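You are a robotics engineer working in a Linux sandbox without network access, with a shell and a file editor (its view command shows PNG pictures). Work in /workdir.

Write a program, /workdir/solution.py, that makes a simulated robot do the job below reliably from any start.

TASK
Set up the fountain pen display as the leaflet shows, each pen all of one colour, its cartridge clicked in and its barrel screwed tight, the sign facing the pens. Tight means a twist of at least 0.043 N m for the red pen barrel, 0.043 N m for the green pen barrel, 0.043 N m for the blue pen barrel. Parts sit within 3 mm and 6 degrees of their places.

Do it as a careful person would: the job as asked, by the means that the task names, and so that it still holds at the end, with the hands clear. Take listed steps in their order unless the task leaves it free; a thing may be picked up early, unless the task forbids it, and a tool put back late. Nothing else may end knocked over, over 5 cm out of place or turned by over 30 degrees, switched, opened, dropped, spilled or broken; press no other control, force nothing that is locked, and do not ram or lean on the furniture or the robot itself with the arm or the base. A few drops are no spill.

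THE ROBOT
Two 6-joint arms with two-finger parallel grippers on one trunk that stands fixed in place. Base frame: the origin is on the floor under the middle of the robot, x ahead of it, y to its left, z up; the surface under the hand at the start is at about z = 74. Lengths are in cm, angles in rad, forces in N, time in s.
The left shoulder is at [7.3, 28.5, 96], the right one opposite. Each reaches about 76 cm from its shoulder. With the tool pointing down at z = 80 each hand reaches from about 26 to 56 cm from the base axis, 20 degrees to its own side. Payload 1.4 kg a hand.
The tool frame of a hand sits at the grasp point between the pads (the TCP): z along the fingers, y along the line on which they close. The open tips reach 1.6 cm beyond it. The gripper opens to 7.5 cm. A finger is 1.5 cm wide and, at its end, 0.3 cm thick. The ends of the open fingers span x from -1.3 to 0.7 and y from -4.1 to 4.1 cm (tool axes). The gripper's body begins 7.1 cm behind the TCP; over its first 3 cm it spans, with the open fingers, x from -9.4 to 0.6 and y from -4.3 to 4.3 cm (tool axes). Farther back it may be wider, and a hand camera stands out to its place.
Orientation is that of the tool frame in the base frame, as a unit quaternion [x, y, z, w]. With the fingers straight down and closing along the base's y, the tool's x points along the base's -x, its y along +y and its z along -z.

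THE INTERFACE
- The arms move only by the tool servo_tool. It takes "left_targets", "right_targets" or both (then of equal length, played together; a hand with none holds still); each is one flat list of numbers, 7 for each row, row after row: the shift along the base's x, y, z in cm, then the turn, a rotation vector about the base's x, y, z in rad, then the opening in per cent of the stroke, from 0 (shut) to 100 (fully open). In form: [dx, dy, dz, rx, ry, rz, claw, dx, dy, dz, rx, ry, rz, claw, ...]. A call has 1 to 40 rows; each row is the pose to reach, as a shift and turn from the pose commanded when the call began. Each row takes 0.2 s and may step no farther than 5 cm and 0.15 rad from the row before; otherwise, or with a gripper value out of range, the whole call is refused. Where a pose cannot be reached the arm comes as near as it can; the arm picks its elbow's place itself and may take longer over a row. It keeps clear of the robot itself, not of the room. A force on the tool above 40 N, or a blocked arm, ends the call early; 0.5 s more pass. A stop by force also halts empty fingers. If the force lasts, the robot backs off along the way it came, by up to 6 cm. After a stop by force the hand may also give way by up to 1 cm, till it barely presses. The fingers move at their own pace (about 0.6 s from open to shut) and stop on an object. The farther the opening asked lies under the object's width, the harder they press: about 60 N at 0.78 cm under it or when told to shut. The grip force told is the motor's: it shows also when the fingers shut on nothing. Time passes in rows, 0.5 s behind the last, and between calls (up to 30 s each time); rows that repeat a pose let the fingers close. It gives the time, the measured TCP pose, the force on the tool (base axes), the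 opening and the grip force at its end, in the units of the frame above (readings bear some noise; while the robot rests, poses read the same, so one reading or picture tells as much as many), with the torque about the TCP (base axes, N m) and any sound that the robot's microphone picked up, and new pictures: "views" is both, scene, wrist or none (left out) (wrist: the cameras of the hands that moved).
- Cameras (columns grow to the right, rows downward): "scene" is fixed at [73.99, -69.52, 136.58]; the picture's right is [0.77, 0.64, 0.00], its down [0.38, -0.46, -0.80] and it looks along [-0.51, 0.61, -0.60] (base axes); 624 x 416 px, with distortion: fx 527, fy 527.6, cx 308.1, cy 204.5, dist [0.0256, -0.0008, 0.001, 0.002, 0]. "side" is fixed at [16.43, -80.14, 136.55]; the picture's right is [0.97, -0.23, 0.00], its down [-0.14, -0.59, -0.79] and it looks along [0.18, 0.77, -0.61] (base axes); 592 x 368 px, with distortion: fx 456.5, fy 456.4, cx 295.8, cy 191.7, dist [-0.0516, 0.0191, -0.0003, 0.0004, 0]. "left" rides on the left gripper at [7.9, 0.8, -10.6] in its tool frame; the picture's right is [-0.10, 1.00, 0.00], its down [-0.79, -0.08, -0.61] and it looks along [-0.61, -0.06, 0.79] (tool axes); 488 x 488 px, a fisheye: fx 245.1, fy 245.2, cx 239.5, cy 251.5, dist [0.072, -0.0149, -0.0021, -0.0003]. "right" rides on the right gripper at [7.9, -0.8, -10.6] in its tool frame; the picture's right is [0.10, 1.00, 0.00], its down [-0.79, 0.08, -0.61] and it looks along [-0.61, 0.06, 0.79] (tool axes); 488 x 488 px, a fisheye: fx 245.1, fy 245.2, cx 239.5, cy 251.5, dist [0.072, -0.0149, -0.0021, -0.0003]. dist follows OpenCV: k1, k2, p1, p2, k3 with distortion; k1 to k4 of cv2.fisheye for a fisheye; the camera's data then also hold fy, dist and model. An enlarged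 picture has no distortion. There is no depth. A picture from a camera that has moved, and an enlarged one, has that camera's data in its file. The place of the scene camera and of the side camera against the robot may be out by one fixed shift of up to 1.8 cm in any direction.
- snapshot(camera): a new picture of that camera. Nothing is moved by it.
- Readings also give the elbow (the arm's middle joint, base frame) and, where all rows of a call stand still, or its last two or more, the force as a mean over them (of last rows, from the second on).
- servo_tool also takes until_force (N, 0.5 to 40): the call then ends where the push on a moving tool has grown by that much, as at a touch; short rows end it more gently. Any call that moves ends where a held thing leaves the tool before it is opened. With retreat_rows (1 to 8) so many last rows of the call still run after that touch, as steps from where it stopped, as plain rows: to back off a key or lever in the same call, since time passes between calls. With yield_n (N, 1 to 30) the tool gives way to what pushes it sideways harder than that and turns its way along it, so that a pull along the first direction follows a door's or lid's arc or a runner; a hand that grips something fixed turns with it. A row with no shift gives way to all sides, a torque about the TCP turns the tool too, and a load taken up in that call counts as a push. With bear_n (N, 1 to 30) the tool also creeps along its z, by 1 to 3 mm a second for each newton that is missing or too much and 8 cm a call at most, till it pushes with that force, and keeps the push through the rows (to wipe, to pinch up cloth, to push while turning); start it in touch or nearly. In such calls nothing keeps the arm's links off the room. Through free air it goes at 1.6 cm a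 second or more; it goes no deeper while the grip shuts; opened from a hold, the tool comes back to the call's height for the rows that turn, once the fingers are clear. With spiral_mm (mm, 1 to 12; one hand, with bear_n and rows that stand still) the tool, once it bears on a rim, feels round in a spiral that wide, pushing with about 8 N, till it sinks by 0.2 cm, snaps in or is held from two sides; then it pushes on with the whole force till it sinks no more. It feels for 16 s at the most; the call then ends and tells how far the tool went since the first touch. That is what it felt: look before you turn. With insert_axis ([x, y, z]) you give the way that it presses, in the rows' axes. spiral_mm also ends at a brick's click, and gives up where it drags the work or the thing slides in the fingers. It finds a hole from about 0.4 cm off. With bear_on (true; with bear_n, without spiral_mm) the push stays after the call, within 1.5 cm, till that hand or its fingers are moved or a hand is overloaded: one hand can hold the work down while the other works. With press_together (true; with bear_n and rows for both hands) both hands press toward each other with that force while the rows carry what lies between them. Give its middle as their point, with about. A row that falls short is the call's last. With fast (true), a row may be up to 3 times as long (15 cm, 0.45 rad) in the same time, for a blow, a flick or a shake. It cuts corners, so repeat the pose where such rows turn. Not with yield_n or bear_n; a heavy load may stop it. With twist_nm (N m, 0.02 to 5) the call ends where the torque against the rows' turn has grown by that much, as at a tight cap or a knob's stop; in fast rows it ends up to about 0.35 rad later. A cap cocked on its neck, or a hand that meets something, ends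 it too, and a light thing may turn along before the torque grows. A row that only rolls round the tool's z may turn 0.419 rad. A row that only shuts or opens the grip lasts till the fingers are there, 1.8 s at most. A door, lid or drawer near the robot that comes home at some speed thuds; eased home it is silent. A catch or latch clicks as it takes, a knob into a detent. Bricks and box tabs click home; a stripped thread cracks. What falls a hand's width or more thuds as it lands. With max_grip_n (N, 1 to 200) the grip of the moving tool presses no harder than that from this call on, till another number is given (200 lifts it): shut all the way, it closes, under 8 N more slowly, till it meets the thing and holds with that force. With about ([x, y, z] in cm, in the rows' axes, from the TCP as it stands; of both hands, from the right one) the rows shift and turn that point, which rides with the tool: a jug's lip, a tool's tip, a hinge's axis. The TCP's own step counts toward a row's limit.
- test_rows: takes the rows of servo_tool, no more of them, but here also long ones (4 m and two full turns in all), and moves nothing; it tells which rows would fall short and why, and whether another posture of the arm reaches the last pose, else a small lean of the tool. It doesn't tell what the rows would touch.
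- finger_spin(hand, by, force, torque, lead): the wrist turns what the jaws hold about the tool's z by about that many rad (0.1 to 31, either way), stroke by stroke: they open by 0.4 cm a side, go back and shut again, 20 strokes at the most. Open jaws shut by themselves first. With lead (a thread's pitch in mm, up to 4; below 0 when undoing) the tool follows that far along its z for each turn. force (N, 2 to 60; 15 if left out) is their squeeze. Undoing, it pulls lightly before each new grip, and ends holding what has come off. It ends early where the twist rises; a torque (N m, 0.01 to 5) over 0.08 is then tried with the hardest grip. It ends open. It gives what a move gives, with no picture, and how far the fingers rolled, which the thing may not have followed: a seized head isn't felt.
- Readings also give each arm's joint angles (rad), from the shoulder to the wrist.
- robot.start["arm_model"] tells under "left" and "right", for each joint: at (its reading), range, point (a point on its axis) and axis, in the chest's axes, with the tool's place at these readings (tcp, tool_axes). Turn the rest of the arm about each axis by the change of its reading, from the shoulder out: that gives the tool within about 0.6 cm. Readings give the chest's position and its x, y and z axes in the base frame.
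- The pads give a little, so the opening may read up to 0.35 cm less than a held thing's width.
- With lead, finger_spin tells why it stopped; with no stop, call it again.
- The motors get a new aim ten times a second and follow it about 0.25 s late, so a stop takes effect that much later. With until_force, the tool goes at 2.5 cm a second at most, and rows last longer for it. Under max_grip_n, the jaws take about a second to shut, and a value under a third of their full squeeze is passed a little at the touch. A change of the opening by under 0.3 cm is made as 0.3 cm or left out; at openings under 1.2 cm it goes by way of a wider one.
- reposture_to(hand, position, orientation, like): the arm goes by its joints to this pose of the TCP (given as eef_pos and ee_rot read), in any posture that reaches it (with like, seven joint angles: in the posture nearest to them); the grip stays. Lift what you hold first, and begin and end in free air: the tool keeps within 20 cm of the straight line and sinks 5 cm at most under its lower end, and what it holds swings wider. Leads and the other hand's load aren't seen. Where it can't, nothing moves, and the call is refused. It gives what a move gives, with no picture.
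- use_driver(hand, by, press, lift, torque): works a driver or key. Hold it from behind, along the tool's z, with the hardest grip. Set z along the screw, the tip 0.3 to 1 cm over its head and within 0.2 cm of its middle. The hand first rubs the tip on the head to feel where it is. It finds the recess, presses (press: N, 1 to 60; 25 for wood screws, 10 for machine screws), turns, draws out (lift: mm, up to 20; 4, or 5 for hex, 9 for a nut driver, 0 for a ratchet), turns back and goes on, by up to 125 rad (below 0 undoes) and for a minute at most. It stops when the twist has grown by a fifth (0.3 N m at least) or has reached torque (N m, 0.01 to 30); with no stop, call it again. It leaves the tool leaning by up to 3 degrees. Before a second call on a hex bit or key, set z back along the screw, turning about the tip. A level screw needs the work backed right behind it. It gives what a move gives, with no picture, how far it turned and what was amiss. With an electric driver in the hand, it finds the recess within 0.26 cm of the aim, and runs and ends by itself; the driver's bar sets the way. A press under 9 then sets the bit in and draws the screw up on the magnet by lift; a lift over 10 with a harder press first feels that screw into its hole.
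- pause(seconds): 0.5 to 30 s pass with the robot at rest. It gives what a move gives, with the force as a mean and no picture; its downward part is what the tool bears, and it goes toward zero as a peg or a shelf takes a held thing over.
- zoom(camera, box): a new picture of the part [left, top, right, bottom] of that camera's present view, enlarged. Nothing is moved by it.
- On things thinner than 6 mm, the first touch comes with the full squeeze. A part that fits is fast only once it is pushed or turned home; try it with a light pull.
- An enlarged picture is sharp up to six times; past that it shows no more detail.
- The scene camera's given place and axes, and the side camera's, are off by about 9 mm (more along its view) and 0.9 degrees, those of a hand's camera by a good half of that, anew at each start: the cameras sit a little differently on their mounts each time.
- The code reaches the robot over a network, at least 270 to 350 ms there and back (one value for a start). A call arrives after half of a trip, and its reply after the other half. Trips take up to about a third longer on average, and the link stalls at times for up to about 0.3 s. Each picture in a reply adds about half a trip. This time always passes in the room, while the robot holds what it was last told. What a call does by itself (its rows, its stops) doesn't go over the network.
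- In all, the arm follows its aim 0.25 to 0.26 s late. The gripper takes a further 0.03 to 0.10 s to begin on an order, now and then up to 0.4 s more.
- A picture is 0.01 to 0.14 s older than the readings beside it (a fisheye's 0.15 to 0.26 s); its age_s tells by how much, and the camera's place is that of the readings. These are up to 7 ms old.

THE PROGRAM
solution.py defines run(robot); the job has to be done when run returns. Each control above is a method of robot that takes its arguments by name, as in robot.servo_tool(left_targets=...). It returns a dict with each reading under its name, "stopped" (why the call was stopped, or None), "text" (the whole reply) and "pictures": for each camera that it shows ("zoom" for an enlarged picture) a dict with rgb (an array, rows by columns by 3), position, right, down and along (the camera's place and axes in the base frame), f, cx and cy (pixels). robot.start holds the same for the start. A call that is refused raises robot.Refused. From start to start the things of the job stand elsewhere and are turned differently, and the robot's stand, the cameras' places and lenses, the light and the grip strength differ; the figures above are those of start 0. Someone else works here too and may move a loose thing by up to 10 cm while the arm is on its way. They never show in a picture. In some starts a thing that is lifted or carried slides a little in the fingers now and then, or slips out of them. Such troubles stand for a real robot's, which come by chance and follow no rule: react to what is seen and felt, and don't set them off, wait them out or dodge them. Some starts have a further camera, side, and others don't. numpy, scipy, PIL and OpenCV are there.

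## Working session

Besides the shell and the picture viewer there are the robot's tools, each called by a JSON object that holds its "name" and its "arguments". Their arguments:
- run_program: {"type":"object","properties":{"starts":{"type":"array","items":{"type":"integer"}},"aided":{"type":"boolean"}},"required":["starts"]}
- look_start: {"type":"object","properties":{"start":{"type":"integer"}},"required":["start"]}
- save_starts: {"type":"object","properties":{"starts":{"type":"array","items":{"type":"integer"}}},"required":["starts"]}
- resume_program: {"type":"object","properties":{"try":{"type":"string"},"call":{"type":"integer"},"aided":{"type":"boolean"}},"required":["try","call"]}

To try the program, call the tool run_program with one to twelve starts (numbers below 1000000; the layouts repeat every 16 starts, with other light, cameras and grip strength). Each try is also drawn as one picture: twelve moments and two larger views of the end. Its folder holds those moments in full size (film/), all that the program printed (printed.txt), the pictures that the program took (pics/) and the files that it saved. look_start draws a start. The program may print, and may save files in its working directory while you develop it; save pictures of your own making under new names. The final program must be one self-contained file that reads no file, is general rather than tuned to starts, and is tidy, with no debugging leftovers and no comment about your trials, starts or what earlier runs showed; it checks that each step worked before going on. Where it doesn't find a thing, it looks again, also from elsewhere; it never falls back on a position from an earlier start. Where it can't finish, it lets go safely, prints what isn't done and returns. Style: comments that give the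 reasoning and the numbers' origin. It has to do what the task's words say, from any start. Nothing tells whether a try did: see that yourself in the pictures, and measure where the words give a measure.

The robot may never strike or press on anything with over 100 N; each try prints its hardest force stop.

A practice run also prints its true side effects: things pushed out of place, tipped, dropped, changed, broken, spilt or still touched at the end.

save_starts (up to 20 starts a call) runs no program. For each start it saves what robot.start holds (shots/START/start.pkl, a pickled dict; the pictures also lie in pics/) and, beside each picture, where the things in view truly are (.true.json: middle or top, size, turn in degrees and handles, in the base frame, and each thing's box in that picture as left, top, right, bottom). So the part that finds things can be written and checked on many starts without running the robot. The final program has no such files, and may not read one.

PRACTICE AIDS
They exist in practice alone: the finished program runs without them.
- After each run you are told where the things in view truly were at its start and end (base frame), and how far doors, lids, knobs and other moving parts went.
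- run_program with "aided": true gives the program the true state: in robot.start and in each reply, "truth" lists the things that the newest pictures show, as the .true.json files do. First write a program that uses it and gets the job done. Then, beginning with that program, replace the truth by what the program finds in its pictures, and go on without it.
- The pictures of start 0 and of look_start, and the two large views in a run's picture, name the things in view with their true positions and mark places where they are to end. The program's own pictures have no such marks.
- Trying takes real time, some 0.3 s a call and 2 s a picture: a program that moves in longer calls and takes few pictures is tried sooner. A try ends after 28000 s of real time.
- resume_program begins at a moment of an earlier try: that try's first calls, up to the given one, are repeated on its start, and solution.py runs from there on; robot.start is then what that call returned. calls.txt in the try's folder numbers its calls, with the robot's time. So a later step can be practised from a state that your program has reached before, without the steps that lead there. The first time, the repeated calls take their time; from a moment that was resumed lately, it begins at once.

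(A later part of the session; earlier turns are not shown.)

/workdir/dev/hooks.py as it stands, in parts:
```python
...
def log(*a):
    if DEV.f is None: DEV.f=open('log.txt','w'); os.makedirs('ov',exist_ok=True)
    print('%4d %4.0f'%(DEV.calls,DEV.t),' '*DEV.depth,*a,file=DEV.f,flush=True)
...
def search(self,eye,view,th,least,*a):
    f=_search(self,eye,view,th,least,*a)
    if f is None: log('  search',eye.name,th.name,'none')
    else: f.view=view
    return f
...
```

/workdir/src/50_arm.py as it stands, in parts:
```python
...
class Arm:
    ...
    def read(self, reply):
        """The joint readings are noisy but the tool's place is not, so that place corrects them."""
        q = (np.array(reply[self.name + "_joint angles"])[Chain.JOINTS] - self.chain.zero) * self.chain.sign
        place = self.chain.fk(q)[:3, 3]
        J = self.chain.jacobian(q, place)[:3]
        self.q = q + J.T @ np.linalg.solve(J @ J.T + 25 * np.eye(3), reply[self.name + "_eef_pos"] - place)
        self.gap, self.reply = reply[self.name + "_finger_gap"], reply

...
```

```bash
cd /workdir && cat src/75_look.py && cat src/85_job.py
```

```text
# ----------------------------------------------------------------------------------------------
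# Getting about and finding things.
# ----------------------------------------------------------------------------------------------


class Lookout:
    def __init__(self, robot):
        self.world = World(robot)
        self.planner, self.colours_known = Planner(self.world), False

    def way(self, arm, angles):
        stops = self.planner.route(arm, angles)
        return np.vstack([arm.sweep(a, b) for a, b in zip(stops, stops[1:])])

    def travel(self, arm, angles):
        arm.follow(self.way(arm, angles))
        # Far from its limits, the arm is sure to keep its posture when it is sent to a pose.
        if arm.adrift and arm.solve(arm.chain.fk(angles))[1] > 0.15:
            arm.anchor(angles)
        # The arm is so soft that what holds it up seldom stops the call. By itself it lags 2 cm at most.
        if norm((arm.pose() - arm.chain.fk(angles))[:3, 3]) > 4:
            raise Trouble(f"something is in the way of the {arm.name} arm")

    @staticmethod
    def parking(arm):
        """Drawn in over its own end of the deck, where it hides little and is out of the other arm's way."""
        side = np.sign(arm.chain.base[1, 3])
        return arm.solve(placed(aimed(1.35 * side, 0), (11.5, 48.5 * side, 98)))[0]

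    def parked(self, arm):
        return np.abs(self.parking(arm) - arm.angles()).max() < 0.15

    def park(self, arm):
        if not self.parked(arm):
            self.travel(arm, self.parking(arm))

    def nearest_arms(self, point):
        return sorted(self.world.arms, key=lambda arm: norm(arm.chain.base[:3, 3] - point))

    def go_and_see(self, arm, point, **options):
        """Point the hand's camera at a place. False if the arm cannot."""
        self.park(self.world.other(arm))
        angles = self.planner.viewpoint(arm, point, **options)
        if angles is not None:
            self.travel(arm, angles)
        return angles is not None

    def look(self, eye, things, points=None, margin=1.0):
        """Take an enlarged picture and learn from it. Tells for each thing whether it was seen."""
        world = self.world
        view = world.picture(eye, things[-1].corners() if points is None else points, margin)
        if eye in world.arms:
            world.see_fingers(eye, view)
        for block in world.blocks():
            if block not in things:
                world.observe(eye, view, block, 0.8, widen=False)
        return [world.observe(eye, view, thing) for thing in things]

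    def seen_anyhow(self, part):
        """Whether a hand still feels a part, or a fixed camera sees it and none misses it."""
        if part.parent in self.world.arms and part.parent.gap > 0.15:
            return True
        seen = [self.look(eye, [part], margin=3.0)[0] for eye in self.world.fixed]
        return True in seen and False not in seen

    def sees(self, part):
        """Whether a part is where it is believed to be."""
        for arm in self.nearest_arms(part.middle()):
            if self.go_and_see(arm, part.middle(), ignore=[part], distance=18):
                if isinstance(part.parent, Thing):
                    self.recognise(arm, self.world.picture(arm), part.parent.block())
                seen = self.look(arm, [part], margin=4)[0]
                if seen:
                    return True
                if seen is False:
                    break
        return self.seen_anyhow(part)

    def stands(self, part):
        """Whether a lost part stands in its seat after all, on the rim of that, or still in its holder."""
        world, last, known = self.world, (part.parent, part.node.value), part.known
        places = [(part.base, part.seat), (part.base, shift(z=part.entry) @ part.seat), part.home]
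        for parent, T in filter(None, places):
            world.put(part, parent, T, variances(0.04, 0.04, 0.3, 0.02, 0.02, 0.03))
            if self.sees(part):
                return True
        world.put(part, *last, variances(1, 1, 1, 0.2, 0.2, 0.2))
        part.known = known
        return False

    def spot(self, eye, view, thing):
        """Search a whole picture for a thing, and make sure of it in an enlarged one.
        A rod may have fallen on a block."""
        world = self.world
        for block in [None] + (world.blocks() if isinstance(thing, Rod) else []):
            for x, y, yaw, _ in world.candidates(eye, view, thing, 2, block):
                T = shift(z=top_of(block) - TABLE) @ thing.resting(x, y, yaw)
                corners = np.vstack([apply(T @ local, box_corners(low, high)) for local, low, high in thing.boxes])
                if world.locate(eye, world.picture(eye, corners, 3.0), thing, block):
                    return True
        return False

    def find(self, things):
        """Find things anywhere on the table: from the fixed cameras, then with the hands'.
        What is not found is left unknown."""
        world, missing = self.world, [thing for thing in things if thing.patches]
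        last = [(*thing.middle()[:2], TABLE) for thing in things if thing.known]
        for thing in things:
            thing.known = False

        def search(eye):
            view = world.picture(eye)
            for thing in list(missing):
                if self.spot(eye, view, thing):
                    missing.remove(thing)
                    self.furnish(thing)
            return not missing

        for arm in world.arms:
            self.park(arm)
        if any(search(eye) for eye in world.fixed):
            return
        # What they cannot see lies behind something, so the hands look down from all over.
        places = np.array(last + [(x, y, TABLE) for x in (58, 36) for y in (24, 42, 6, -12, -30, -45)])
        for place in sorted(places, key=lambda place: min([norm(place - point) for point in last], default=0)):
            arm = self.nearest_arms(place)[0]
            if self.go_and_see(arm, place, distance=24, lowest=90, steep=True) and search(arm):
                return

    def furnish(self, holder):
        """What stands in a holder is known as soon as the holder is."""
        world = self.world
        if holder is world.nib_holder and not world.sign.known:
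            world.sign.home = holder, holder.SIGN
            world.put(world.sign, *world.sign.home, variances(0.05, 0.05, 0.03, 0.03, 0.005, 0.005))
        if holder is world.barrel_holder and not world.barrels["red"].known:
            self.set_out(world.barrels, COLOURS)
            self.set_out(world.cartridges, COLOURS)

    def set_out(self, parts, order):
        holder = self.world.barrel_holder
        for colour, x in zip(order, holder.PLACES):
            part = parts[colour]
            part.home = holder, shift(x, *part.in_holder)
            self.world.put(part, *part.home, variances(0.03, 0.03, 0.02, 0.012, 0.012, 0.1))

    def read_colours(self, eye):
        """Which way round the barrel holder stands, and which colour where in it. False if the
        picture leaves a doubt."""
        world, holder = self.world, self.world.barrel_holder
        view = world.picture(eye, np.vstack([holder.corners(), holder.middle() + 9 * EZ]))
        if not world.observe(eye, view, holder):
            return False
        for _ in range(2):
            clear = all([self.vote(eye, view, parts) for parts in (world.barrels, world.cartridges)])
            fits = [world.fit(eye, view, rod, False) for rod in (*world.barrels.values(), *world.cartridges.values())]
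            if clear and sum(fit.agree > 0.6 for fit in fits) >= 4:
                return True
            world.turn_round(holder)
        return False

    def vote(self, eye, view, parts):
        """Set a row of rods out by the shades at their places. Tells whether those are clear."""
        world, holder, rod, votes = self.world, self.world.barrel_holder, parts["red"], []
        for x in holder.PLACES:
            points = np.add((x, *rod.in_holder), np.outer(np.linspace(0.35, 0.7, 8) * rod.length, EZ))
            shades = view.shades(view.pixels(apply(inv(eye.camera()) @ holder.pose(), points)), world.table_colour[eye])
            votes.append({colour: int(np.sum(shades == SHADES.index(colour))) for colour in COLOURS})
        tally = sorted((sum(vote[colour] for vote, colour in zip(votes, order)), order)
                       for order in itertools.permutations(COLOURS))
        self.set_out(parts, tally[-1][1])
        return tally[-1][0] >= tally[-2][0] + 5

    def recognise(self, eye, view, block):
        """Learn from a known block how a camera stands, however far out that is."""
        world = self.world
        if world.observe(eye, view, block, 0.85, widen=False):
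            return True
        fit = world.search(eye, view, block, 0.8)
        if fit is None:
            return False
        if world.surprise(eye, block, fit) > 6:
            if eye in world.arms and self.track(block):
                return self.recognise(eye, view, block)
            world.belief.unsettle(eye.nodes(), 0.7)
        if world.surprise(eye, block, fit) > 6:
            return False
        world.learn(eye, block, fit)
        return True

    def track(self, block):
        """The blocks are loose. If no fixed camera sees one in its place, it is found anew.
        Tells whether it had moved."""
        world, before = self.world, block.pose()
        if not any(world.observe(eye, world.picture(eye, block.corners(), 3), block, 0.8) for eye in world.fixed):
            any(self.spot(eye, world.picture(eye), block) for eye in world.fixed)
        # The barrel holder's plate looks the same either way round.
        if block is world.barrel_holder and block.pose()[:3, 0] @ before[:3, 0] < 0:
            world.turn_round(block)
        return norm(gap_between(before, block.pose()) * (1, 1, 1, 0, 0, 10)) > 1

    def calibrate(self, arm):
        """The joints read some degrees wrong. Views of the blocks from four sides tell by how much."""
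        world, sides = self.world, []
        holders = sorted((world.nib_holder, world.barrel_holder), key=lambda h: norm(h.middle() - arm.chain.base[:3, 3]))
        for turn in range(8):
            target = holders[0] if turn in (1, 2, 5) else world.stand
            if not self.go_and_see(arm, target.middle(), ignore=[target], distance=26 + 2 * turn % 6, unlike=sides,
                                   lowest=93, bent=len(sides) < 3):
                continue
            view = world.picture(arm)
            world.see_fingers(arm, view)
            if self.recognise(arm, view, target):
                for block in (world.stand, *holders):
                    if block is not target:
                        world.observe(arm, view, block, 0.85, widen=False)
                self.look(arm, [target])
                if target is world.barrel_holder and not self.colours_known:
                    self.colours_known = self.read_colours(arm)
                sides.append(unit(target.middle() - arm.camera()[:3, 3]))
            if len(sides) == 4:
                return
        if not sides:
            raise Trouble(f"the {arm.name} hand's camera does not find the stand")

    def take_bearings(self):
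        """Tie every camera to the blocks. A fixed one that recognises none of them would only mislead."""
        world = self.world
        world.fixed = [eye for eye in world.fixed if any(self.recognise(eye, world.picture(eye, block.corners(), 5), block)
                                                         for block in world.blocks())] or world.fixed
        self.colours_known = self.colours_known or any(self.read_colours(eye) for eye in world.fixed)
        for arm in world.arms:
            self.calibrate(arm)

    def start_afresh(self):
        """One false sighting can spoil all that has been learnt about the joints and the cameras."""
        world = self.world
        for arm in world.arms:
            self.park(arm)
        for eye in world.arms + world.fixed:
            world.belief.forget(eye.nodes())
        for thing in world.known():
            if thing.parent is None:
                world.belief.loosen(thing.node, thing.doubt(thing.pose(), 1.0, 0.03), 0.0)
        self.take_bearings()

    def survey(self):
        world = self.world
        for arm in world.arms:
            world.see_fingers(arm, arm.lens)
        # Till all is found, the hands keep above the tallest part and short of the leaflet.
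        self.planner.unexplored = [(HERE, (60, -70, TABLE), (90, 70, 101)), (HERE, (14, -70, TABLE), (90, 70, 85))]
        blocks = [world.stand, world.barrel_holder, world.nib_holder]
        self.find(blocks + [world.leaflet])
        for block in blocks:
            if not block.known:
                raise Trouble(f"cannot find the {block.name}")
        if world.leaflet.known:
            del self.planner.unexplored[0]
        self.colours_known = False
        self.take_bearings()
        for arm in self.nearest_arms(world.barrel_holder.middle()) * 2:
            if not self.colours_known and self.go_and_see(arm, world.barrel_holder.middle(), ignore=world.things):
                self.colours_known = self.read_colours(arm)
        if not self.colours_known:
            raise Trouble("cannot tell the colours in the barrel holder")
        self.find([world.bottle, *world.nibs.values()])
        self.planner.unexplored.pop()


# ----------------------------------------------------------------------------------------------
# The job, in the leaflet's order: nib units, cartridges, barrels, then the sign and the ink.
# ----------------------------------------------------------------------------------------------


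class Job(Hands):
    def __init__(self, robot):
        super().__init__(robot)
        self.done = []

    def stages(self):
        """The far pens come first, so that no hand has to reach over a finished one."""
        world = self.world
        colours = sorted(COLOURS, key=lambda colour: -min(
            norm(world.nibs[colour].seats()[0][:3, 3] - arm.chain.base[:3, 3]) for arm in world.arms))
        stages = [[parts[colour] for colour in colours] for parts in (world.nibs, world.cartridges, world.barrels)]
        # A nib unit that is hard to get at waits till the others are out of the way.
        stages[0].sort(key=lambda nib: not nib.known or self.planner.hardship(nib) > HARD)
        return stages + [[world.sign], [world.bottle]]

    def inspect(self, arm, part, height=0.0):
        """See that a part sits in its place, `height` over its seat. Returns by how much it leans.

        One camera cannot tell a shift along its line of sight. But in the mouth of its seat a part
        has next to no room sideways, which leaves only its height to be judged.
        """
        world, seat = self.world, part.seat @ shift(z=height) @ spin(2, 2 * math.pi * part.turned / part.fold)
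        world.put(part, part.base, seat, carried(shift(z=-part.close_fit), variances(0.04, 0.04, 0.4, 0.025, 0.025, 0.03)))
        if isinstance(part, Sign):
            self.look_from_afar(part)
        self.sight(arm, part, True)
        if not part.sits(height):
            raise Trouble(f"the {part.name} does not sit right")
        lean = lean_of(part.pose())
        world.put(part, part.base, seat, variances(0.02, 0.02, 0.02, 0.01, 0.01, 0.03))
        return lean

    def press_in(self, arm, part):
        self.push_home(arm, part)
        grip = Grip(inv(part.node.value), arm.gap, 0)
        self.world.attach(part, part.base)
        self.let_go(arm)
        self.rise(arm, part)
        # Let go at a lean, the sign stays against a wall of its slot, with its middle 2 mm aside.
        # Pinched upright once more, it stands on its edge.
        if self.inspect(arm, part) > 2.5 * DEG and isinstance(part, Sign):
            self.reach_for(arm, part, grip, grip.width + 1.6)
            arm.grip(0, 10)
            self.let_go(arm)
            self.rise(arm, part)
            self.inspect(arm, part)
        # One that has twice taken more than its catch can need had snapped in unheard.
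        if isinstance(part, Cartridge) and not part.clicked and part.pressed < 2:
            raise Trouble(f"the {part.name} does not click in")

    def install(self, part):
        """Take a part on from wherever it has got to."""
        if not part.known:
            raise OutOfReach(f"cannot find the {part.name}")
        there = part.parent is part.base and not part.lies() and norm(part.offset()) < part.entry + 0.5
        if there and not isinstance(part, Rod) and part.sits():
            return
        if not (there and isinstance(part, Rod)):
            arm = self.fetch(part)
            self.set_in(arm, part)
            self.press_in(arm, part)
        elif not (isinstance(part, Barrel) and part.offset()[2] < 0.3):
            # It is not lifted again, as it may already hold on to what it stands in.
            plan = self.planner.fetching(part)
            if plan is None:
                raise OutOfReach(f"no hand can get at the {part.name}")
            arm, _, grip, _ = plan
            self.reach_for(*plan)
            self.shut_on(arm, part, grip)
            self.settle(arm, part)
            self.press_in(arm, part)
        if isinstance(part, Barrel):
            self.inspect(self.screw(part), part, -part.THREAD)

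    def back_off(self, arm):
        """Get a hand out of whatever it was at, opening it first if it holds nothing."""
        arm.read(self.world.robot.pause(seconds=0.5))
        if arm.held is not None and (arm.gap < 0.15 or arm.held.parent is not arm):
            if arm.held.parent is arm:
                self.world.attach(arm.held, None)
            arm.held = None
        # Lifted, a cartridge or barrel that has gone in would take the nib unit along.
        if isinstance(arm.held, Tube) and arm.held.sunk():
            self.world.attach(arm.held, arm.held.base)
            arm.held = None
        if arm.held is None and arm.opening == 0:
            arm.grip(arm.gap + 1.2)
        # What it seemed to sag may have been a push from something in its way.
        here, arm.sag = arm.pose(), np.zeros(6)
        up, back = shift(z=5) @ here, here @ shift(z=-5)
        ways = [up, back] if here[2, 3] < TABLE + 18 and self.world.other(arm).held is None else [back, shift(z=3) @ back]
        for goal in ways + [shift(z=2.5) @ here @ shift(z=-2.5), up, shift(x=3) @ up]:
            if arm.solve(goal)[1] > 0 and arm.can_follow(arm.line(goal)):
                return arm.move(goal, 0.5)

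    def free_hands(self, keep=None):
        """Draw both hands back, and put down what they hold except `keep`."""
        for arm in sorted(self.world.arms, key=lambda arm: arm.held is not None):
            if not self.parked(arm):
                self.back_off(arm)
        for arm in self.world.arms:
            if arm.held not in (None, keep):
                self.lay_down(arm)

    def recover(self, part, attempt):
        """After a trouble: free the hands, and find out anew where the blocks and the part are."""
        world = self.world
        # A fresh grip may help, but a cartridge that is put down may roll, and the sign would fall flat.
        regrip = attempt == {Nib: 2, Barrel: 3, Bottle: 3, Cartridge: 4}.get(type(part))
        self.free_hands(None if regrip else part)
        for arm in world.arms:
            if arm.adrift:
                self.park(arm)
        for block in world.blocks():
            self.track(block)
        if attempt == 3:
            self.start_afresh()
        if part.parent in world.arms:
            self.check_hold(part.parent)
        else:
            # A part that no search has found may still be where it was last seen, unless that is in mid-air.
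            part.known = part.middle()[2] > TABLE + 0.1
            rests = part.parent is not None or part.corners()[:, 2].min() < TABLE + 1
            if not (part.known and rests and self.sees(part) or self.stands(part)):
                self.find([part])

    def try_to(self, step, *arguments):
        """Do a step. Returns the trouble that it ran into, if any."""
        try:
            step(*arguments)
        except (Trouble, self.world.robot.Refused, np.linalg.LinAlgError) as trouble:
            print(f"Trouble: {trouble}.")
            return trouble
        return None

    def persist(self, part):
        """Install a part, unless it is done or what must go in before it is not."""
        if part in self.done or not set(self.planner.bases(part)[1:]) <= {self.world.stand, *self.done}:
            return
        for attempt in range(7):
            trouble = attempt and self.try_to(self.recover, part, attempt) or self.try_to(self.install, part)
            if trouble is None:
                self.done.append(part)
            if trouble is None or attempt and isinstance(trouble, OutOfReach):
                break
        self.planner.tried.clear()
        if trouble is not None:
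            self.try_to(self.free_hands)

    def review(self):
        """See once more that nothing has been knocked out of its place since, and mend it if so."""
        world = self.world
        self.track(world.stand)
        for part in (*world.barrels.values(), world.sign, world.bottle):
            if part in self.done and not (self.seen_anyhow(part) or self.sees(part)):
                self.done.remove(part)
                self.find([part])
                self.persist(part)

    def work(self):
        world = self.world
        if all(self.try_to(self.survey) for _ in range(3)):
            return
        for stage in self.stages():
            # A part may get free, or in reach, once the others of its stage are out of the way.
            for part in stage * 2:
                self.persist(part)
            for part in stage:
                # Only the sign itself can be left to bar the way to a nib unit.
                if isinstance(part, Nib) and part not in self.done and norm(part.middle() - world.sign.middle()) < 16:
                    self.persist(world.sign)
                    self.persist(part)
        self.try_to(self.review)


def run(robot):
    job = Job(robot)
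    job.work()
    for arm in job.world.arms:
        if arm.held is not None:
            job.try_to(job.lay_down, arm)
        job.try_to(job.park, arm)
    left = [thing.name for thing in job.world.things if isinstance(thing, Part) and thing not in job.done]
    print("Not done: " + ", ".join(left) + "." if left else "The display is set up.")
```

```bash
cd /workdir && sed -n 400,430p src/40_things.py && sed -n 1,92p src/50_arm.py && grep -n "LIMBS" -A8 src/38_hand.py | head -60
```

```text
class Bottle(Part):
    """Its frame lies in the middle of its base."""

    SHOULDER, CAP, TOP, ROUND = 4.0, 1.32, 5.6, 0.4
    LABEL = [(-1.41, -2, 1.5), (1.41, -2, 1.5), (1.41, -2, 3.33), (-1.41, -2, 3.33)]
    boxes = [post(2, 0, SHOULDER), post(CAP, SHOULDER, TOP)]
    plane, grain, reach = 2.5, 0.4, 0.9
    yaws, turns = (0,), np.arange(0, 90, 22.5) * DEG
    patches = [("table", -1.0, (-2, 2, -2, 2)), ("table", 0.9, (-5.5, 5.5, -5.5, 5.5)), ("dark", 0.5, (-2, 2, -2, 2))]
    marks = [(corner, ("dark", "white", "blue")) for corner in rectangle(0, 0, SHOULDER, 1.3, 1.3)]
    fold, flats, sure = 4, (4.0, 0, math.pi / 2), 0.6
    squeeze = 45  # held by its cap any lighter, it swivels when its foot is slid along a wall
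    clear = entry = 1.2
    seat = shift(*Stand.RECESS, -entry)
    leans, inset = np.array([6, 6, 0]) * DEG, np.array([0.35, 0.35])
    grips = (all_round(top_grips(1.8, 4.0), 4, fold)
             + all_round(top_grips(SHOULDER + 0.25, 2 * CAP, 0.7, 24), 24, fold))

    def outline(self, eye):
        labels = [polygon_edge(apply(turned, self.LABEL), -LIGHTER, 0.25)
                  for turned in spin(2, np.arange(4) * math.pi / 2) if unit(eye - 2.5 * EZ) @ turned[:3, 1] < -0.27]
        inner = 1.98 - self.ROUND
        body = skyline(eye, (-inner, -inner, self.ROUND), (inner, inner, self.SHOULDER - self.ROUND), self.ROUND, LIGHTER, 0.3)
        body = body[~Boxes(self.boxes[1:]).hide(body[:, :3], eye, -0.05)]
        cap = np.vstack([circle_edge((0, 0, self.TOP - 0.1), self.CAP, ANY, 20),
                         flanks(eye, (self.SHOULDER + 0.1, self.CAP), (self.TOP - 0.15, self.CAP), ANY, 0.25)])
        # Against the dark glass the dark cap hardly shows.
        behind = cap[:, :3] + 20 * unit(cap[:, :3] - eye)
        cap[Boxes(self.boxes[:1]).hide(behind, eye, 0.0), 12] = 0.2
        return np.vstack(labels + [body, cap])


# ----------------------------------------------------------------------------------------------
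# An arm: moving it exactly in spite of soft joints, and knowing where its hand truly is.
# ----------------------------------------------------------------------------------------------


class Trouble(Exception):
    """A step did not go as planned; the job looks again and tries anew."""


class OutOfReach(Trouble):
    """Trying anew is of no use till something else has been moved."""


class Arm:
    # Measured on the joints: stiffness (N m / rad), the lag by sliding friction, and the play
    # between motor and link (rad).
    STIFFNESS = np.array([80, 80, 80, 10, 10, 10.0])
    FRICTION = np.array([4, 8, 5, 5, 6, 5]) * 1e-3
    PLAY = np.array([3, 0.5, 2.5, 2.5, 2, 0.5]) * 1e-3
    # What the readings miss beyond a fixed offset drifts with the posture, by about this much.
    DRIFT = np.array([2, 3, 3, 4, 3, 3]) * 1e-3
    # Measured with the cameras: the joints read up to 8 degrees off. The readings make up for most
    # of that as if the arm's foot stood up to 2 cm aside, but by no more than 0.13 rad in any joint.
    ERRORS = (variances(*np.array([2, 2, 2, 3.5, 2.5, 4]) * DEG), variances(1.1, 0.7, 0.6, 0.01, 0.016, 0.012),
              0.15 ** 2 + variances(*[0.05] * 6))

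    def __init__(self, robot, side, belief):
        self.robot, self.name, self.belief = robot, side, belief
        self.chain = Chain(robot.start, side)
        self.lens = View(robot.start["pictures"][side])
        self.q = (np.array(robot.start["arm_model"][side]["at"])[Chain.JOINTS] - self.chain.zero) * self.chain.sign
        self.told_mount = inv(self.chain.fk(self.q)) @ self.lens.told
        self.offset, self.foot, self.cap = (belief.add(np.zeros(6), spread) for spread in self.ERRORS)
        self.drift = belief.add(np.zeros(6), variances(*self.DRIFT))
        self.mount = belief.add(self.told_mount, variances(0.45, 0.45, 0.9, 0.007, 0.007, 0.007))
        self.aim, self.sag, self.heading, self.slack = self.q.copy(), np.zeros(6), np.zeros(6), np.zeros(6)
        self.gap = self.opening = STROKE
        self.held, self.reply, self.adrift = None, robot.start, False

    # Where it is.

    def error(self, q):
        """How far the links stand off the readings q."""
        fixed = self.offset.value
        back = self.chain.carry(q + fixed, self.foot.value - np.r_[np.zeros(5), fixed[0]])
        excess = np.abs(back / (0.13 * np.exp(self.cap.value))).max(axis=-1, keepdims=True)
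        return fixed + self.drift.value + back / np.maximum(excess, 1)

    def readings(self, angles, rounds=8):
        """What the motors read when the links stand at these angles."""
        q = angles - self.offset.value
        for _ in range(rounds):
            q = angles - self.error(q)
        return q

    def angles(self):
        return self.q + self.slack + self.error(self.q)

    def pose(self):
        return self.chain.fk(self.angles())

    def camera(self):
        return self.pose() @ self.mount.value

    def nodes(self):
        return [self.offset, self.foot, self.cap, self.drift]

    def camera_nodes(self):
        return self.nodes() + [self.mount]

    def solve(self, T):
        """The links' true angles for tool poses, and the room left to their and the motors' limits."""
        angles = self.chain.ik(T)
        return angles, np.minimum(self.chain.room(angles) + 0.03, self.chain.room(self.readings(angles, 2)))

    def balls(self, angles, gap, load=None):
        """The centres and radii of the balls that fill the hand with its load, then the limbs."""
        frames = self.chain.frames(angles)
        groups = [(frames[6], hand_balls(gap) if load is None else np.vstack([load, hand_balls(gap)]))]
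        groups += [(frames[k], np.array(LIMBS[k])) for k in (3, 2, 1)]
        return (np.concatenate([apply(T, b[:, :3]) for T, b in groups], axis=-2),
                np.concatenate([b[:, 3] for _, b in groups]))

    def hulls(self):
        centres, radii = self.balls(self.angles(), self.gap)
        cube = box_corners((-0.8,) * 3, (0.8,) * 3)
        count = 5 + sum(map(len, LIMBS.values()))
        return ([apply(self.pose(), corners) for corners in hand_hulls(self.gap)],
                [c + r * cube for c, r in zip(centres[-count:], radii[-count:])])

40:LIMBS = {1: [(0, 0, z, 4.6) for z in (6, 13, 20, 26.4)],
41-         2: [(-0.24 * z, 0, z, 4.2) for z in (5, 10, 15, 20, 24.5)],
42-         3: [(-4.0, 0, 3.5, 3.8), (-4.5, 0, 7.4, 3.8)]}
43-
44-
45-def hand_balls(gap):
46-    finger = FINGER + (0, gap / 2, 0, 0)
47-    return np.vstack([finger, finger * (1, -1, 1, 1), BODY])
48-
```

```bash
cd /workdir && cat dev/m1.py | head -150; grep -h "bottle" runs/041_*/log.txt | grep -i -E "locate|search|found" | head -40
```

```text
_init,_sur,_per=Job.__init__,Job.survey,Job.persist
def __init__(self,robot): _init(self,robot); DEV.job=self
def survey(self): _sur(self); report(self); save(self,'0')
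def persist(self,part):
    if part in self.done: return
    _per(self,part); part in self.done and save(self,str(len(self.done)))
    if DEV.calls>LIMIT: raise Exception('too many calls')
Job.__init__,Job.survey,Job.persist=__init__,survey,persist
LIMIT=2400
def main(robot):
    _run(robot); finish(DEV.job)
def finish(job):
    for b in job.world.blocks(): job.track(b)
    T=job.world.nib_holder.pose(); print('nib holder at',T[:2,3].round(1),'%.0f'%(yaw_of(T)/DEG))
after(Arm,'anchor',lambda s,r,a: log('ANCHOR',s.name,s.adrift,(10*(s.pose()-s.chain.fk(a))[:3,3]).round(1),np.round(1e3*(s.angles()-a)).astype(int)))
after(Hands,'hangs_on',lambda s,r,*a: r and log('HANGS'))
```

```bash
cd /workdir && cat build.sh; ls dev | head -80; grep -h "bottle" runs/041_start214/log.txt | head -20; grep -n "search\|locate" dev/hooks*.py dev/*.py 2>/dev/null | head -20
```

```text
#!/bin/bash
# ./build.sh            -> final program;  ./build.sh dev/m1.py -> with hooks and that main
cd /workdir; cat src/*.py > solution.py
[ -n "$1" ] && cat dev/hooks.py $1 >> solution.py
python -c "import ast;ast.parse(open('solution.py').read())" && wc -l solution.py
F
L
V
a.png
an1.py
an10.pkl
an10.py
an11.py
an12.pkl
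an12.py
an13.pkl
an13.py
an14.pkl
an14.py
an15.py
an16.py
an17.py
an18.py
an2.py
an21.py
an22.py
an23.py
an3.py
an4.py
an40.py
an41.py
an5.py
an6.py
an7.py
an8.py
an9.py
b.png
b1.py
b2.py
b3.py
b4.py
b5.py
b6.py
base.py
bottle.pkl
cal.pkl
cmp.py
cp.py
crop.py
draw.py
e1.py
e2.py
e3.py
e4.py
e40.py
e41.py
e5.py
e6.py
ed.py
edge.py
feas.py
hooks.py
kin.py
kin0.py
lay.py
lib.py
m1.py
m2.py
m3.py
m4.py
m5.py
m_left0.png
m_left1.png
m_right0.png
m_right1.png
m_scene0.png
m_scene1.png
m_side0.png
m_side1.png
mont.py
names.py
o1.txt
o2.txt
ov.py
pecks.py
  40   74   > find [bottle,red nib unit,green nib unit,blue nib unit]
  43   82      scene sees bottle 0.65/37 su 0.3 d [-0.1 -0.2  0.2] r [-0.   0.  -0.2]
  55  113    = bottle [59.78 -2.04 74.  ] yaw 22.4 lean 0.0 None
 978 1951  > persist bottle
 978 1951   > install bottle
 978 1951    > fetch bottle
 978 1951   TROUBLE no hand can get at the bottle
 978 1951   > recover bottle 1
 978 1951    > free_hands bottle
 983 1956    > sees bottle
 986 1972       left MISSES bottle 0.15/42
 988 1972       side MISSES bottle 0.06/127
 988 1972    > stands bottle
 988 1972     > sees bottle
 991 1976        left MISSES bottle 0.06/123
 993 1976        side MISSES bottle 0.14/104
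 993 1976     > sees bottle
 996 1980        left MISSES bottle 0.06/151
 998 1980        side MISSES bottle 0.04/128
 998 1980    > find [bottle]
dev/hooks.py:54:_fit,_learn,_search,_obs=World.fit,World.learn,World.search,World.observe
dev/hooks.py:57:def search(self,eye,view,th,least,*a):
dev/hooks.py:58:    f=_search(self,eye,view,th,least,*a)
dev/hooks.py:59:    if f is None: log('  search',eye.name,th.name,'none')
dev/hooks.py:74:World.fit,World.learn,World.search,World.observe=fit,learn,search,observe
dev/an10.py:12:        ft=w.search(arm,v,th,0.8); th.known=k
dev/an13.py:8:    w.stand.known=False; f=w.search(arm,v,w.stand,0.8); w.stand.known=True
dev/an14.py:9:    w.stand.known=False; f=w.search(arm,v,w.stand,0.8); w.stand.known=True
dev/an18.py:5:        m=re.search(r'> pick (\w+) (\w+) nib unit grip\(tilt (\S+) w (\S+) span (\S+) c (\S+)\) (\S+)',l)
dev/an18.py:10:            if 'miss mm' in k and not gap: miss=re.search(r'miss mm \[(.*?)\]',k)[1].split()[2]
dev/an18.py:11:            if ' grip (0' in k and not gap: gap=re.search(r'gap (\S+)',k)[1]
dev/an18.py:13:            if re.search('> (hand_over|set_in|lay_down)',k): out='' ; break
dev/an21.py:5:        m=re.search(r'(left|right) MISSES ((?:red|green|blue) \w+(?: unit)?|sign|bottle) (\S+)',l)
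dev/an21.py:9:            if re.search(r'>|rows at|TROUBLE|(left|right) (sees|MISSES)',k): break
dev/an21.py:10:            n=re.search(r'(scene|side) (sees|MISSES) '+m[2]+r' (\S+)',k)
dev/an21.py:13:            nxt=next((re.sub(r' +',' ',k)[:70] for k in L[i+1:] if re.search('TROUBLE|OFF',k)),'')
dev/an22.py:6:        m=re.search(r'> settle (\w+) (\w+ barrel)',l)
dev/an22.py:10:            n=re.search(r'height (\S+) \[(.*)\]',k)
dev/an23.py:7:        m=re.search(r'STOCK (\w+)',l)
dev/an23.py:9:        m=re.search(r'(left|right) (\d+) rows at \[(.*?)\] miss mm \[(.*?)\] q \[(.*?)\]',l)
```

```bash
cd /workdir && sed -n 50,76p dev/hooks.py; python - <<'E'
import glob,re,collections
rows=[]
for f in sorted(glob.glob('runs/0[2-4]*_start*/log.txt')):
    L=open(f).read().splitlines()
    infind=False
    for i,l in enumerate(L):
        if '> find [' in l and 'bottle' in l: infind=True; continue
        if infind:
            m=re.search(r'(\w+) sees bottle (\S+)/(\d+)',l)
            if m:
                rows.append((f.split('/')[1],m[1],float(m[2]),int(m[3]))); infind=False
            if '> persist' in l or 'CHECKPOINT' in l: infind=False
for r in sorted(rows,key=lambda r:r[2])[:45]: print(r)
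print(len(rows))
E
```

```text
World.picture=picture
def note(view,th,fit,col,what):
    if DEV.view and DEV.view[0] is view and fit.seen:
        DEV.items.append((th.outline,fit.T,col)); DEV.notes.append('%s %s %.2f/%d'%(what,th.name,fit.agree,fit.seen))
_fit,_learn,_search,_obs=World.fit,World.learn,World.search,World.observe
def fit(self,eye,view,th,*a,**k):
    f=_fit(self,eye,view,th,*a,**k); f.view=view; DEV.last=f; return f
def search(self,eye,view,th,least,*a):
    f=_search(self,eye,view,th,least,*a)
    if f is None: log('  search',eye.name,th.name,'none')
    else: f.view=view
    return f
def learn(self,eye,th,f):
    if len(f.rows)==1: log('  %s roll %.1f'%(eye.name,f.rest[0]*0.02/DEG)); return _learn(self,eye,th,f)
    rd,nd=lambda: inv(eye.camera())@th.pose(),eye.camera_nodes()+th.nodes()
    su=self.belief.surprise(rd,nd,f); T0=rd(); _learn(self,eye,th,f); T1=rd(); d=gap_between(T0,T1)
    view=getattr(f,'view',DEV.last.view if hasattr(DEV,'last') else None); f.view=view
    note(f.view,th,Fit(T1,agree=f.agree,seen=f.seen),(0,255,255),'')
    log('  %s sees %s %.2f/%d su %.1f d %s r %s'%(eye.name,th.name,f.agree,f.seen,su,10*(T1-T0)[:3,3].round(2),(d[3:]/DEG).round(1)))
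    with open('fits.pkl','ab') as o: pickle.dump((getattr(f.view,'tag',None),th.name,T1,f.agree,eye.camera(),th.parent and th.parent.name),o)
def observe(self,eye,view,th,*a,**k):
    r=_obs(self,eye,view,th,*a,**k)
    if r is False: note(view,th,DEV.last,(255,0,0),'NO'); log('  %s MISSES %s %.2f/%d'%(eye.name,th.name,DEV.last.agree,DEV.last.seen))
    return r
World.fit,World.learn,World.search,World.observe=fit,learn,search,observe
_cf=Arm.can_follow
def can_follow(self,path):
('029_start39', 'scene', 0.6, 125)
('027_start21', 'scene', 0.62, 125)
('027_start26', 'right', 0.63, 120)
('040_start207', 'scene', 0.63, 122)
('027_start24', 'scene', 0.64, 124)
('028_start27', 'scene', 0.64, 121)
('029_start41', 'left', 0.64, 61)
('023_start5', 'scene', 0.65, 125)
('026_start5', 'scene', 0.65, 125)
('029_start39', 'scene', 0.65, 125)
('041_start214', 'scene', 0.65, 37)
('023_start0', 'left', 0.66, 98)
('040_start207', 'scene', 0.66, 122)
('040_start207', 'scene', 0.67, 108)
('026_start0', 'left', 0.69, 101)
('028_start22', 'scene', 0.7, 126)
('028_start29', 'scene', 0.7, 125)
('029_start44', 'scene', 0.7, 154)
('030_start102', 'scene', 0.7, 125)
('023_start8', 'scene', 0.71, 120)
('030_start111', 'scene', 0.71, 155)
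('040_start207', 'scene', 0.71, 67)
('029_start33', 'side', 0.72, 126)
('030_start106', 'scene', 0.72, 125)
('023_start10', 'scene', 0.74, 125)
('026_start4', 'scene', 0.74, 125)
('026_start9', 'scene', 0.74, 126)
('027_start20', 'scene', 0.74, 115)
('028_start23', 'scene', 0.74, 125)
('030_start100', 'scene', 0.74, 140)
('023_start4', 'scene', 0.75, 125)
('026_start10', 'scene', 0.75, 125)
('029_start34', 'side', 0.75, 125)
('030_start104', 'scene', 0.75, 156)
('023_start9', 'scene', 0.76, 126)
('027_start48', 'scene', 0.76, 125)
('028_start30', 'side', 0.76, 125)
('030_start106', 'scene', 0.76, 124)
('030_start109', 'scene', 0.76, 125)
('030_start105', 'scene', 0.77, 124)
('030_start107', 'scene', 0.78, 125)
('027_start25', 'side', 0.79, 125)
('029_start35', 'right', 0.79, 98)
('029_start47', 'right', 0.81, 118)
('032_start142', 'scene', 0.81, 122)
130
```

```bash
cd /workdir && python - <<'E'
import glob,re,collections
rows=[]
for f in sorted(glob.glob('runs/0[3-4]*_start*/log.txt')):
    if int(f.split('/')[1][:3])<31: continue
    L=open(f).read().splitlines()
    infind=False
    for i,l in enumerate(L):
        if '> find [' in l and 'bottle' in l: infind=True; continue
        if infind:
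            m=re.search(r'(\w+) sees bottle (\S+)/(\d+)',l)
            if m:
                rows.append((f.split('/')[1],m[1],float(m[2]),int(m[3]))); infind=False
            if '> persist' in l or 'CHECKPOINT' in l: infind=False
for r in sorted(rows,key=lambda r:r[2])[:14]: print(r)
print(len(rows), [r for r in rows if r[1] in('left','right')])
# all hand camera sightings of the bottle on the table
import numpy as np
a=[]
for f in sorted(glob.glob('runs/0[3-4]*_start*/log.txt')):
    if int(f.split('/')[1][:3])<34: continue
    L=open(f).read().splitlines(); on=False
    for l in L:
        if '> pick' in l and 'bottle' in l: on=True
        if on:
            m=re.search(r'(left|right) (sees|MISSES) bottle (\S+)/(\d+)',l)
            if m: a.append((float(m[3]),int(m[4]))); on=False
a=np.array(a); print(len(a),np.percentile(a[:,0],[0,5,10,25,50,75]),np.percentile(a[:,1],[0,5,10,25,50]))
E
```

```text
('040_start207', 'scene', 0.63, 122)
('041_start214', 'scene', 0.65, 37)
('040_start207', 'scene', 0.66, 122)
('040_start207', 'scene', 0.67, 108)
('040_start207', 'scene', 0.71, 67)
('032_start142', 'scene', 0.81, 122)
('040_start202', 'scene', 0.82, 96)
('033_start145', 'scene', 0.85, 132)
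('041_start210', 'scene', 0.85, 122)
('041_start222', 'scene', 0.85, 122)
('038_start167', 'scene', 0.86, 122)
('040_start206', 'scene', 0.86, 122)
('031_start127', 'scene', 0.87, 122)
('033_start152', 'scene', 0.87, 122)
84 [('040_start207', 'right', 0.93, 74)]
44 [0.     0.     0.896  0.93   0.96   0.9825] [115. 121. 121. 121. 121.]
```

```bash
cd /workdir && grep -n "^class Rod" src/40_things.py; sed -n '/^class Rod/,/^class Tube/p' src/40_things.py; cat dev/ed.py
```

```text
217:class Rod(Part):
class Rod(Part):
    """A slim part of one colour, with its frame at its lower end."""

    grain, yaws, reach = 0.25, np.arange(0, 180, 15) * DEG, 0.5
    fold = 24

    def __init__(self, colour):
        super().__init__(f"{colour} {self.kind}")
        self.colour, self.leaving = colour, LEAVING[colour]
        self.patches = spot(colour, (self.dyed[1] - self.dyed[0]) / 2, 0.85 * self.radius, 0.7)
        self.plane, self.reversed = 1.3 * self.radius, about(np.mean(self.dyed) * EZ, spin(0, math.pi))
        self.marks = [((0, 0, z), (colour,)) for z in np.interp([0.15, 0.3, 0.45, 0.6], [0, 1], self.dyed)]

    def resting(self, x, y, yaw):
        return upright(x, y, TABLE + self.radius, yaw) @ spin(1, math.pi / 2) @ shift(z=-np.mean(self.dyed))

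    def settled(self, T):
        middle = apply(T, np.mean(self.dyed) * EZ)
        return pose(swing(T[:3, 2], unit(T[:3, 2] * (1, 1, 0))) @ T[:3, :3],
                    (middle[0], middle[1], TABLE + self.radius)) @ shift(z=-np.mean(self.dyed))

    def doubt(self, T, shift_cm, yaw):
        level = carried(pose(T[:3, :3]), variances(shift_cm, shift_cm, 0.06, 0.015, 0.015, yaw))
        return level + variances(0, 0, 0, 0, 0, 0.3)

    def lies(self):
        return not isinstance(self.parent, Arm) and lean_of(self.pose()) > 1

    def grip_frame(self):
        """Lying, it is gripped from above however it has rolled."""
        T = self.pose()
        return T @ spin(2, math.atan2(-T[2, 1], -T[2, 0])) if self.lies() else T

    def pick_grips(self):
        return self.lying_grips if self.lies() else self.grips


def post(radius, low, high):
    return HERE, (-radius, -radius, low), (radius, radius, high)


class Nib(Rod):
    """From its point up: nib and feed, the coloured hexagon, a steel collar, the threaded spigot."""

    kind, radius, length, dyed = "nib unit", 0.73, 5.8, (1.86, 4.6)
    FLATS, RIM, COLLAR, SPIGOT = 1.26, 0.775, 4.9, 0.555
    boxes = [post(0.35, 0, 1.86), post(0.64, 1.86, 4.6), post(RIM, 4.6, COLLAR), post(SPIGOT, COLLAR, length)]
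    fold, squeeze = 6, 45
    clear, entry, close_fit, handle = 3.1, 1.24, 1.86, 4.5
    grips = all_round(top_grips(COLLAR + 0.16, 2 * SPIGOT), 24, fold)
    # Close by a wall there may be room for the fingers only at the spigot, or at the feed.
    lying_grips = (table_grips([(2.7, 0), (3.5, 0.6)], radius, FLATS) + table_grips([(1.1, 1.5)], radius, 0.7, True)
                   + table_grips([(5.55, 0), (5.8, 0.4)], radius, 2 * SPIGOT, True))

    def outline(self, eye):
        low, high = self.dyed
        ridges = hexagon(0, 0, 0, self.FLATS)
        facing = (ridges + np.roll(ridges, -1, axis=0)) / 2
        shown = facing @ eye > (self.FLATS / 2) ** 2
        above = eye[2] > self.length + 0.3 * math.hypot(eye[0], eye[1])
        parts = [flanks(eye, (self.COLLAR, self.SPIGOT), (self.length, self.SPIGOT), ANY, 0.15, 0.7),
                 flanks(eye, (high, self.RIM), (self.COLLAR, self.RIM), ANY, 0.1, 0.5),
                 near_arc(eye, self.COLLAR, self.RIM, None if above else EZ, ANY, 0.4, 4.0 if above else 2.1),
                 near_arc(eye, self.length, self.SPIGOT, None if above else EZ, ANY, 0.5, 6.2 if above else 2.1),
                 near_arc(eye, high, self.RIM if eye[2] > high else 0.66, EZ, self.leaving)]
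        for k, (ridge, after) in enumerate(zip(ridges, np.roll(ridges, -1, axis=0))):
            if shown[k] != shown[k - 1]:
                parts.append(line_edge(ridge + (low + 0.2) * EZ, ridge + (high - 0.3) * EZ, ridge, self.leaving, 0.13))
            # The hexagon ends in a short chamfer. Seen from the point, its colour ends at the far side.
            if shown[k] == (eye[2] > low - 0.1 * norm(eye)):
                parts.append(line_edge(0.9 * ridge + low * EZ, 0.9 * after + low * EZ, -EZ, self.leaving, 0.15))
        if above:
            parts.append(circle_edge((0, 0, self.length), 0.37, LIGHTER, 16))
        return np.vstack(parts)

    def roll_in(self, view, T, hidden):
        """By how much it is turned about its axis against T, in the camera's frame, or None.

        The outline hardly tells, but the hexagon's faces differ in shade.
        """
        eye = inv(T)[:3, 3]
        degrees = round(math.atan2(eye[1], eye[0]) / DEG) + np.arange(-52, 53)
        z, angle = np.meshgrid(np.linspace(self.dyed[0] + 0.2, self.dyed[1] - 0.3, 16), degrees * DEG)
        points = np.stack([self.radius * np.cos(angle), self.radius * np.sin(angle), z], -1)
        uv = view.pixels(apply(T, points))
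        seen = view.shows(uv) & ~hidden(points.reshape(-1, 3), eye).reshape(z.shape)
        level, score = np.log(view.sample(uv, 1.0) + 14), np.zeros(60)
        for k in range(3, len(degrees) - 3):
            both = seen[k - 3] & seen[k + 3]
            if both.sum() >= 4:
                step = np.median((level[k + 3] - level[k - 3])[both], axis=0)
                score[degrees[k] % 60] += math.tanh(norm(step) / 0.4)
        best = int(score.argmax())
        score = np.roll(score, 30 - best)
        if score[30] < 0.06 + 1.6 * np.delete(score, np.arange(22, 39)).max():
            return None
        peak = np.maximum(score[24:37] - score[30] / 2, 0)
        return (best - 30 + np.average(np.arange(-6, 7), weights=peak)) * DEG


class Tube(Rod):
def sub(p,*pairs):
    import glob
    p=glob.glob('/workdir/src/%s*'%p)[0] if not p.startswith('/') else p
    s=open(p).read()
    for a,b in zip(pairs[::2],pairs[1::2]):
        assert s.count(a)==1,(p,s.count(a),a)
        s=s.replace(a,b)
    open(p,'w').write(s)
def between(p,a,b,new):
    import glob
    p=glob.glob('/workdir/src/%s*'%p)[0] if not p.startswith('/') else p; s=open(p).read()
    assert s.count(a)==1,(p,s.count(a),a)
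    i=s.index(a); j=s.index(b,i+1) if b else len(s)
    open(p,'w').write(s[:i]+new+s[j:])
```

```bash
cd /workdir && python - <<'E'
import glob,re,collections
import numpy as np
rows=[]
for f in sorted(glob.glob('runs/0[3-4]*_start*/log.txt')):
    if int(f.split('/')[1][:3])<36: continue
    L=open(f).read().splitlines()
    for i,l in enumerate(L):
        m=re.search(r'> shut_on (\w+) (\w+ nib unit) grip\(tilt (\S+) w (\S+)',l)
        if m:
            # in handover?
            back=[k for k in L[max(0,i-80):i] if re.search(r'> (pick|hand_over|install)',k)]
            if not back or 'hand_over' not in back[-1]: continue
            g=next((re.search(r'gap (\S+)',k) for k in L[i:i+4] if 'gap' in k),None)
            nxt=next((re.sub(r' +',' ',k)[:80] for k in L[i+1:] if re.search('TROUBLE|> press_in',k)),'')
            rows.append((f.split('/')[1],m[4],float(g[1]) if g else None,nxt))
print(len(rows))
for r in sorted(rows,key=lambda r:(r[1],r[2] or 0)): 
    if r[2] and (r[2]>1.17 or 'TROUBLE' in r[3]): print(r)
print(collections.Counter((r[1],round(r[2] or 0,1)) for r in rows))
E
```

```text
115
('040_start207', '1.11', 0.95, ' 127 243 TROUBLE the stand is not where it was')
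('041_start221', '1.11', 0.96, ' 162 320 TROUBLE the blue nib unit does not go into its place')
('038_start166', '1.11', 0.97, ' 91 155 TROUBLE the right hand does not get to where it aims')
('040_start206', '1.11', 0.97, ' 245 476 TROUBLE the blue nib unit does not go into its place')
('041_start214', '1.11', 0.98, ' 147 302 TROUBLE the blue nib unit does not go into its place')
('040_start195', '1.11', 0.99, ' 96 190 TROUBLE the left arm cannot reach along its way')
('040_start202', '1.11', 0.99, ' 159 296 TROUBLE the right hand does not get to where it aims')
('038_start182', '1.11', 1.39, ' 193 340 > press_in right red nib unit')
('041_start199', '1.11', 1.39, ' 237 453 TROUBLE the left arm did not get there: stopped in row 1 (right hand): ')
('038_start161', '1.11', 1.4, ' 139 261 > press_in right red nib unit')
('038_start162', '1.11', 1.4, ' 193 360 > press_in right blue nib unit')
('038_start163', '1.11', 1.4, ' 133 244 > press_in right green nib unit')
('038_start174', '1.11', 1.4, ' 318 612 > press_in right blue nib unit')
('040_start193', '1.11', 1.4, ' 333 635 > press_in right blue nib unit')
('041_start208', '1.11', 1.4, ' 95 205 > press_in right blue nib unit')
('041_start208', '1.11', 1.4, ' 167 332 > press_in left green nib unit')
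('040_start195', '1.11', 1.41, ' 288 518 > press_in right blue nib unit')
('040_start197', '1.11', 1.41, ' 228 431 > press_in right red nib unit')
('040_start199', '1.11', 1.41, ' 267 497 > press_in right blue nib unit')
('041_start199', '1.11', 1.41, ' 111 214 > press_in right red nib unit')
('041_start221', '1.11', 1.42, ' 95 208 TROUBLE the right hand shut to 1.42 cm on the blue nib unit')
('038_start163', '1.11', 1.43, ' 219 414 TROUBLE the right hand shut to 1.43 cm on the blue nib unit')
('038_start174', '1.11', 1.43, ' 169 329 TROUBLE the right hand shut to 1.43 cm on the red nib unit')
('038_start161', '1.11', 1.44, ' 242 459 TROUBLE the right hand shut to 1.44 cm on the blue nib unit')
Counter({('1.11', 1.0): 95, ('1.11', 1.4): 17, ('1.11', 0.9): 3})
```

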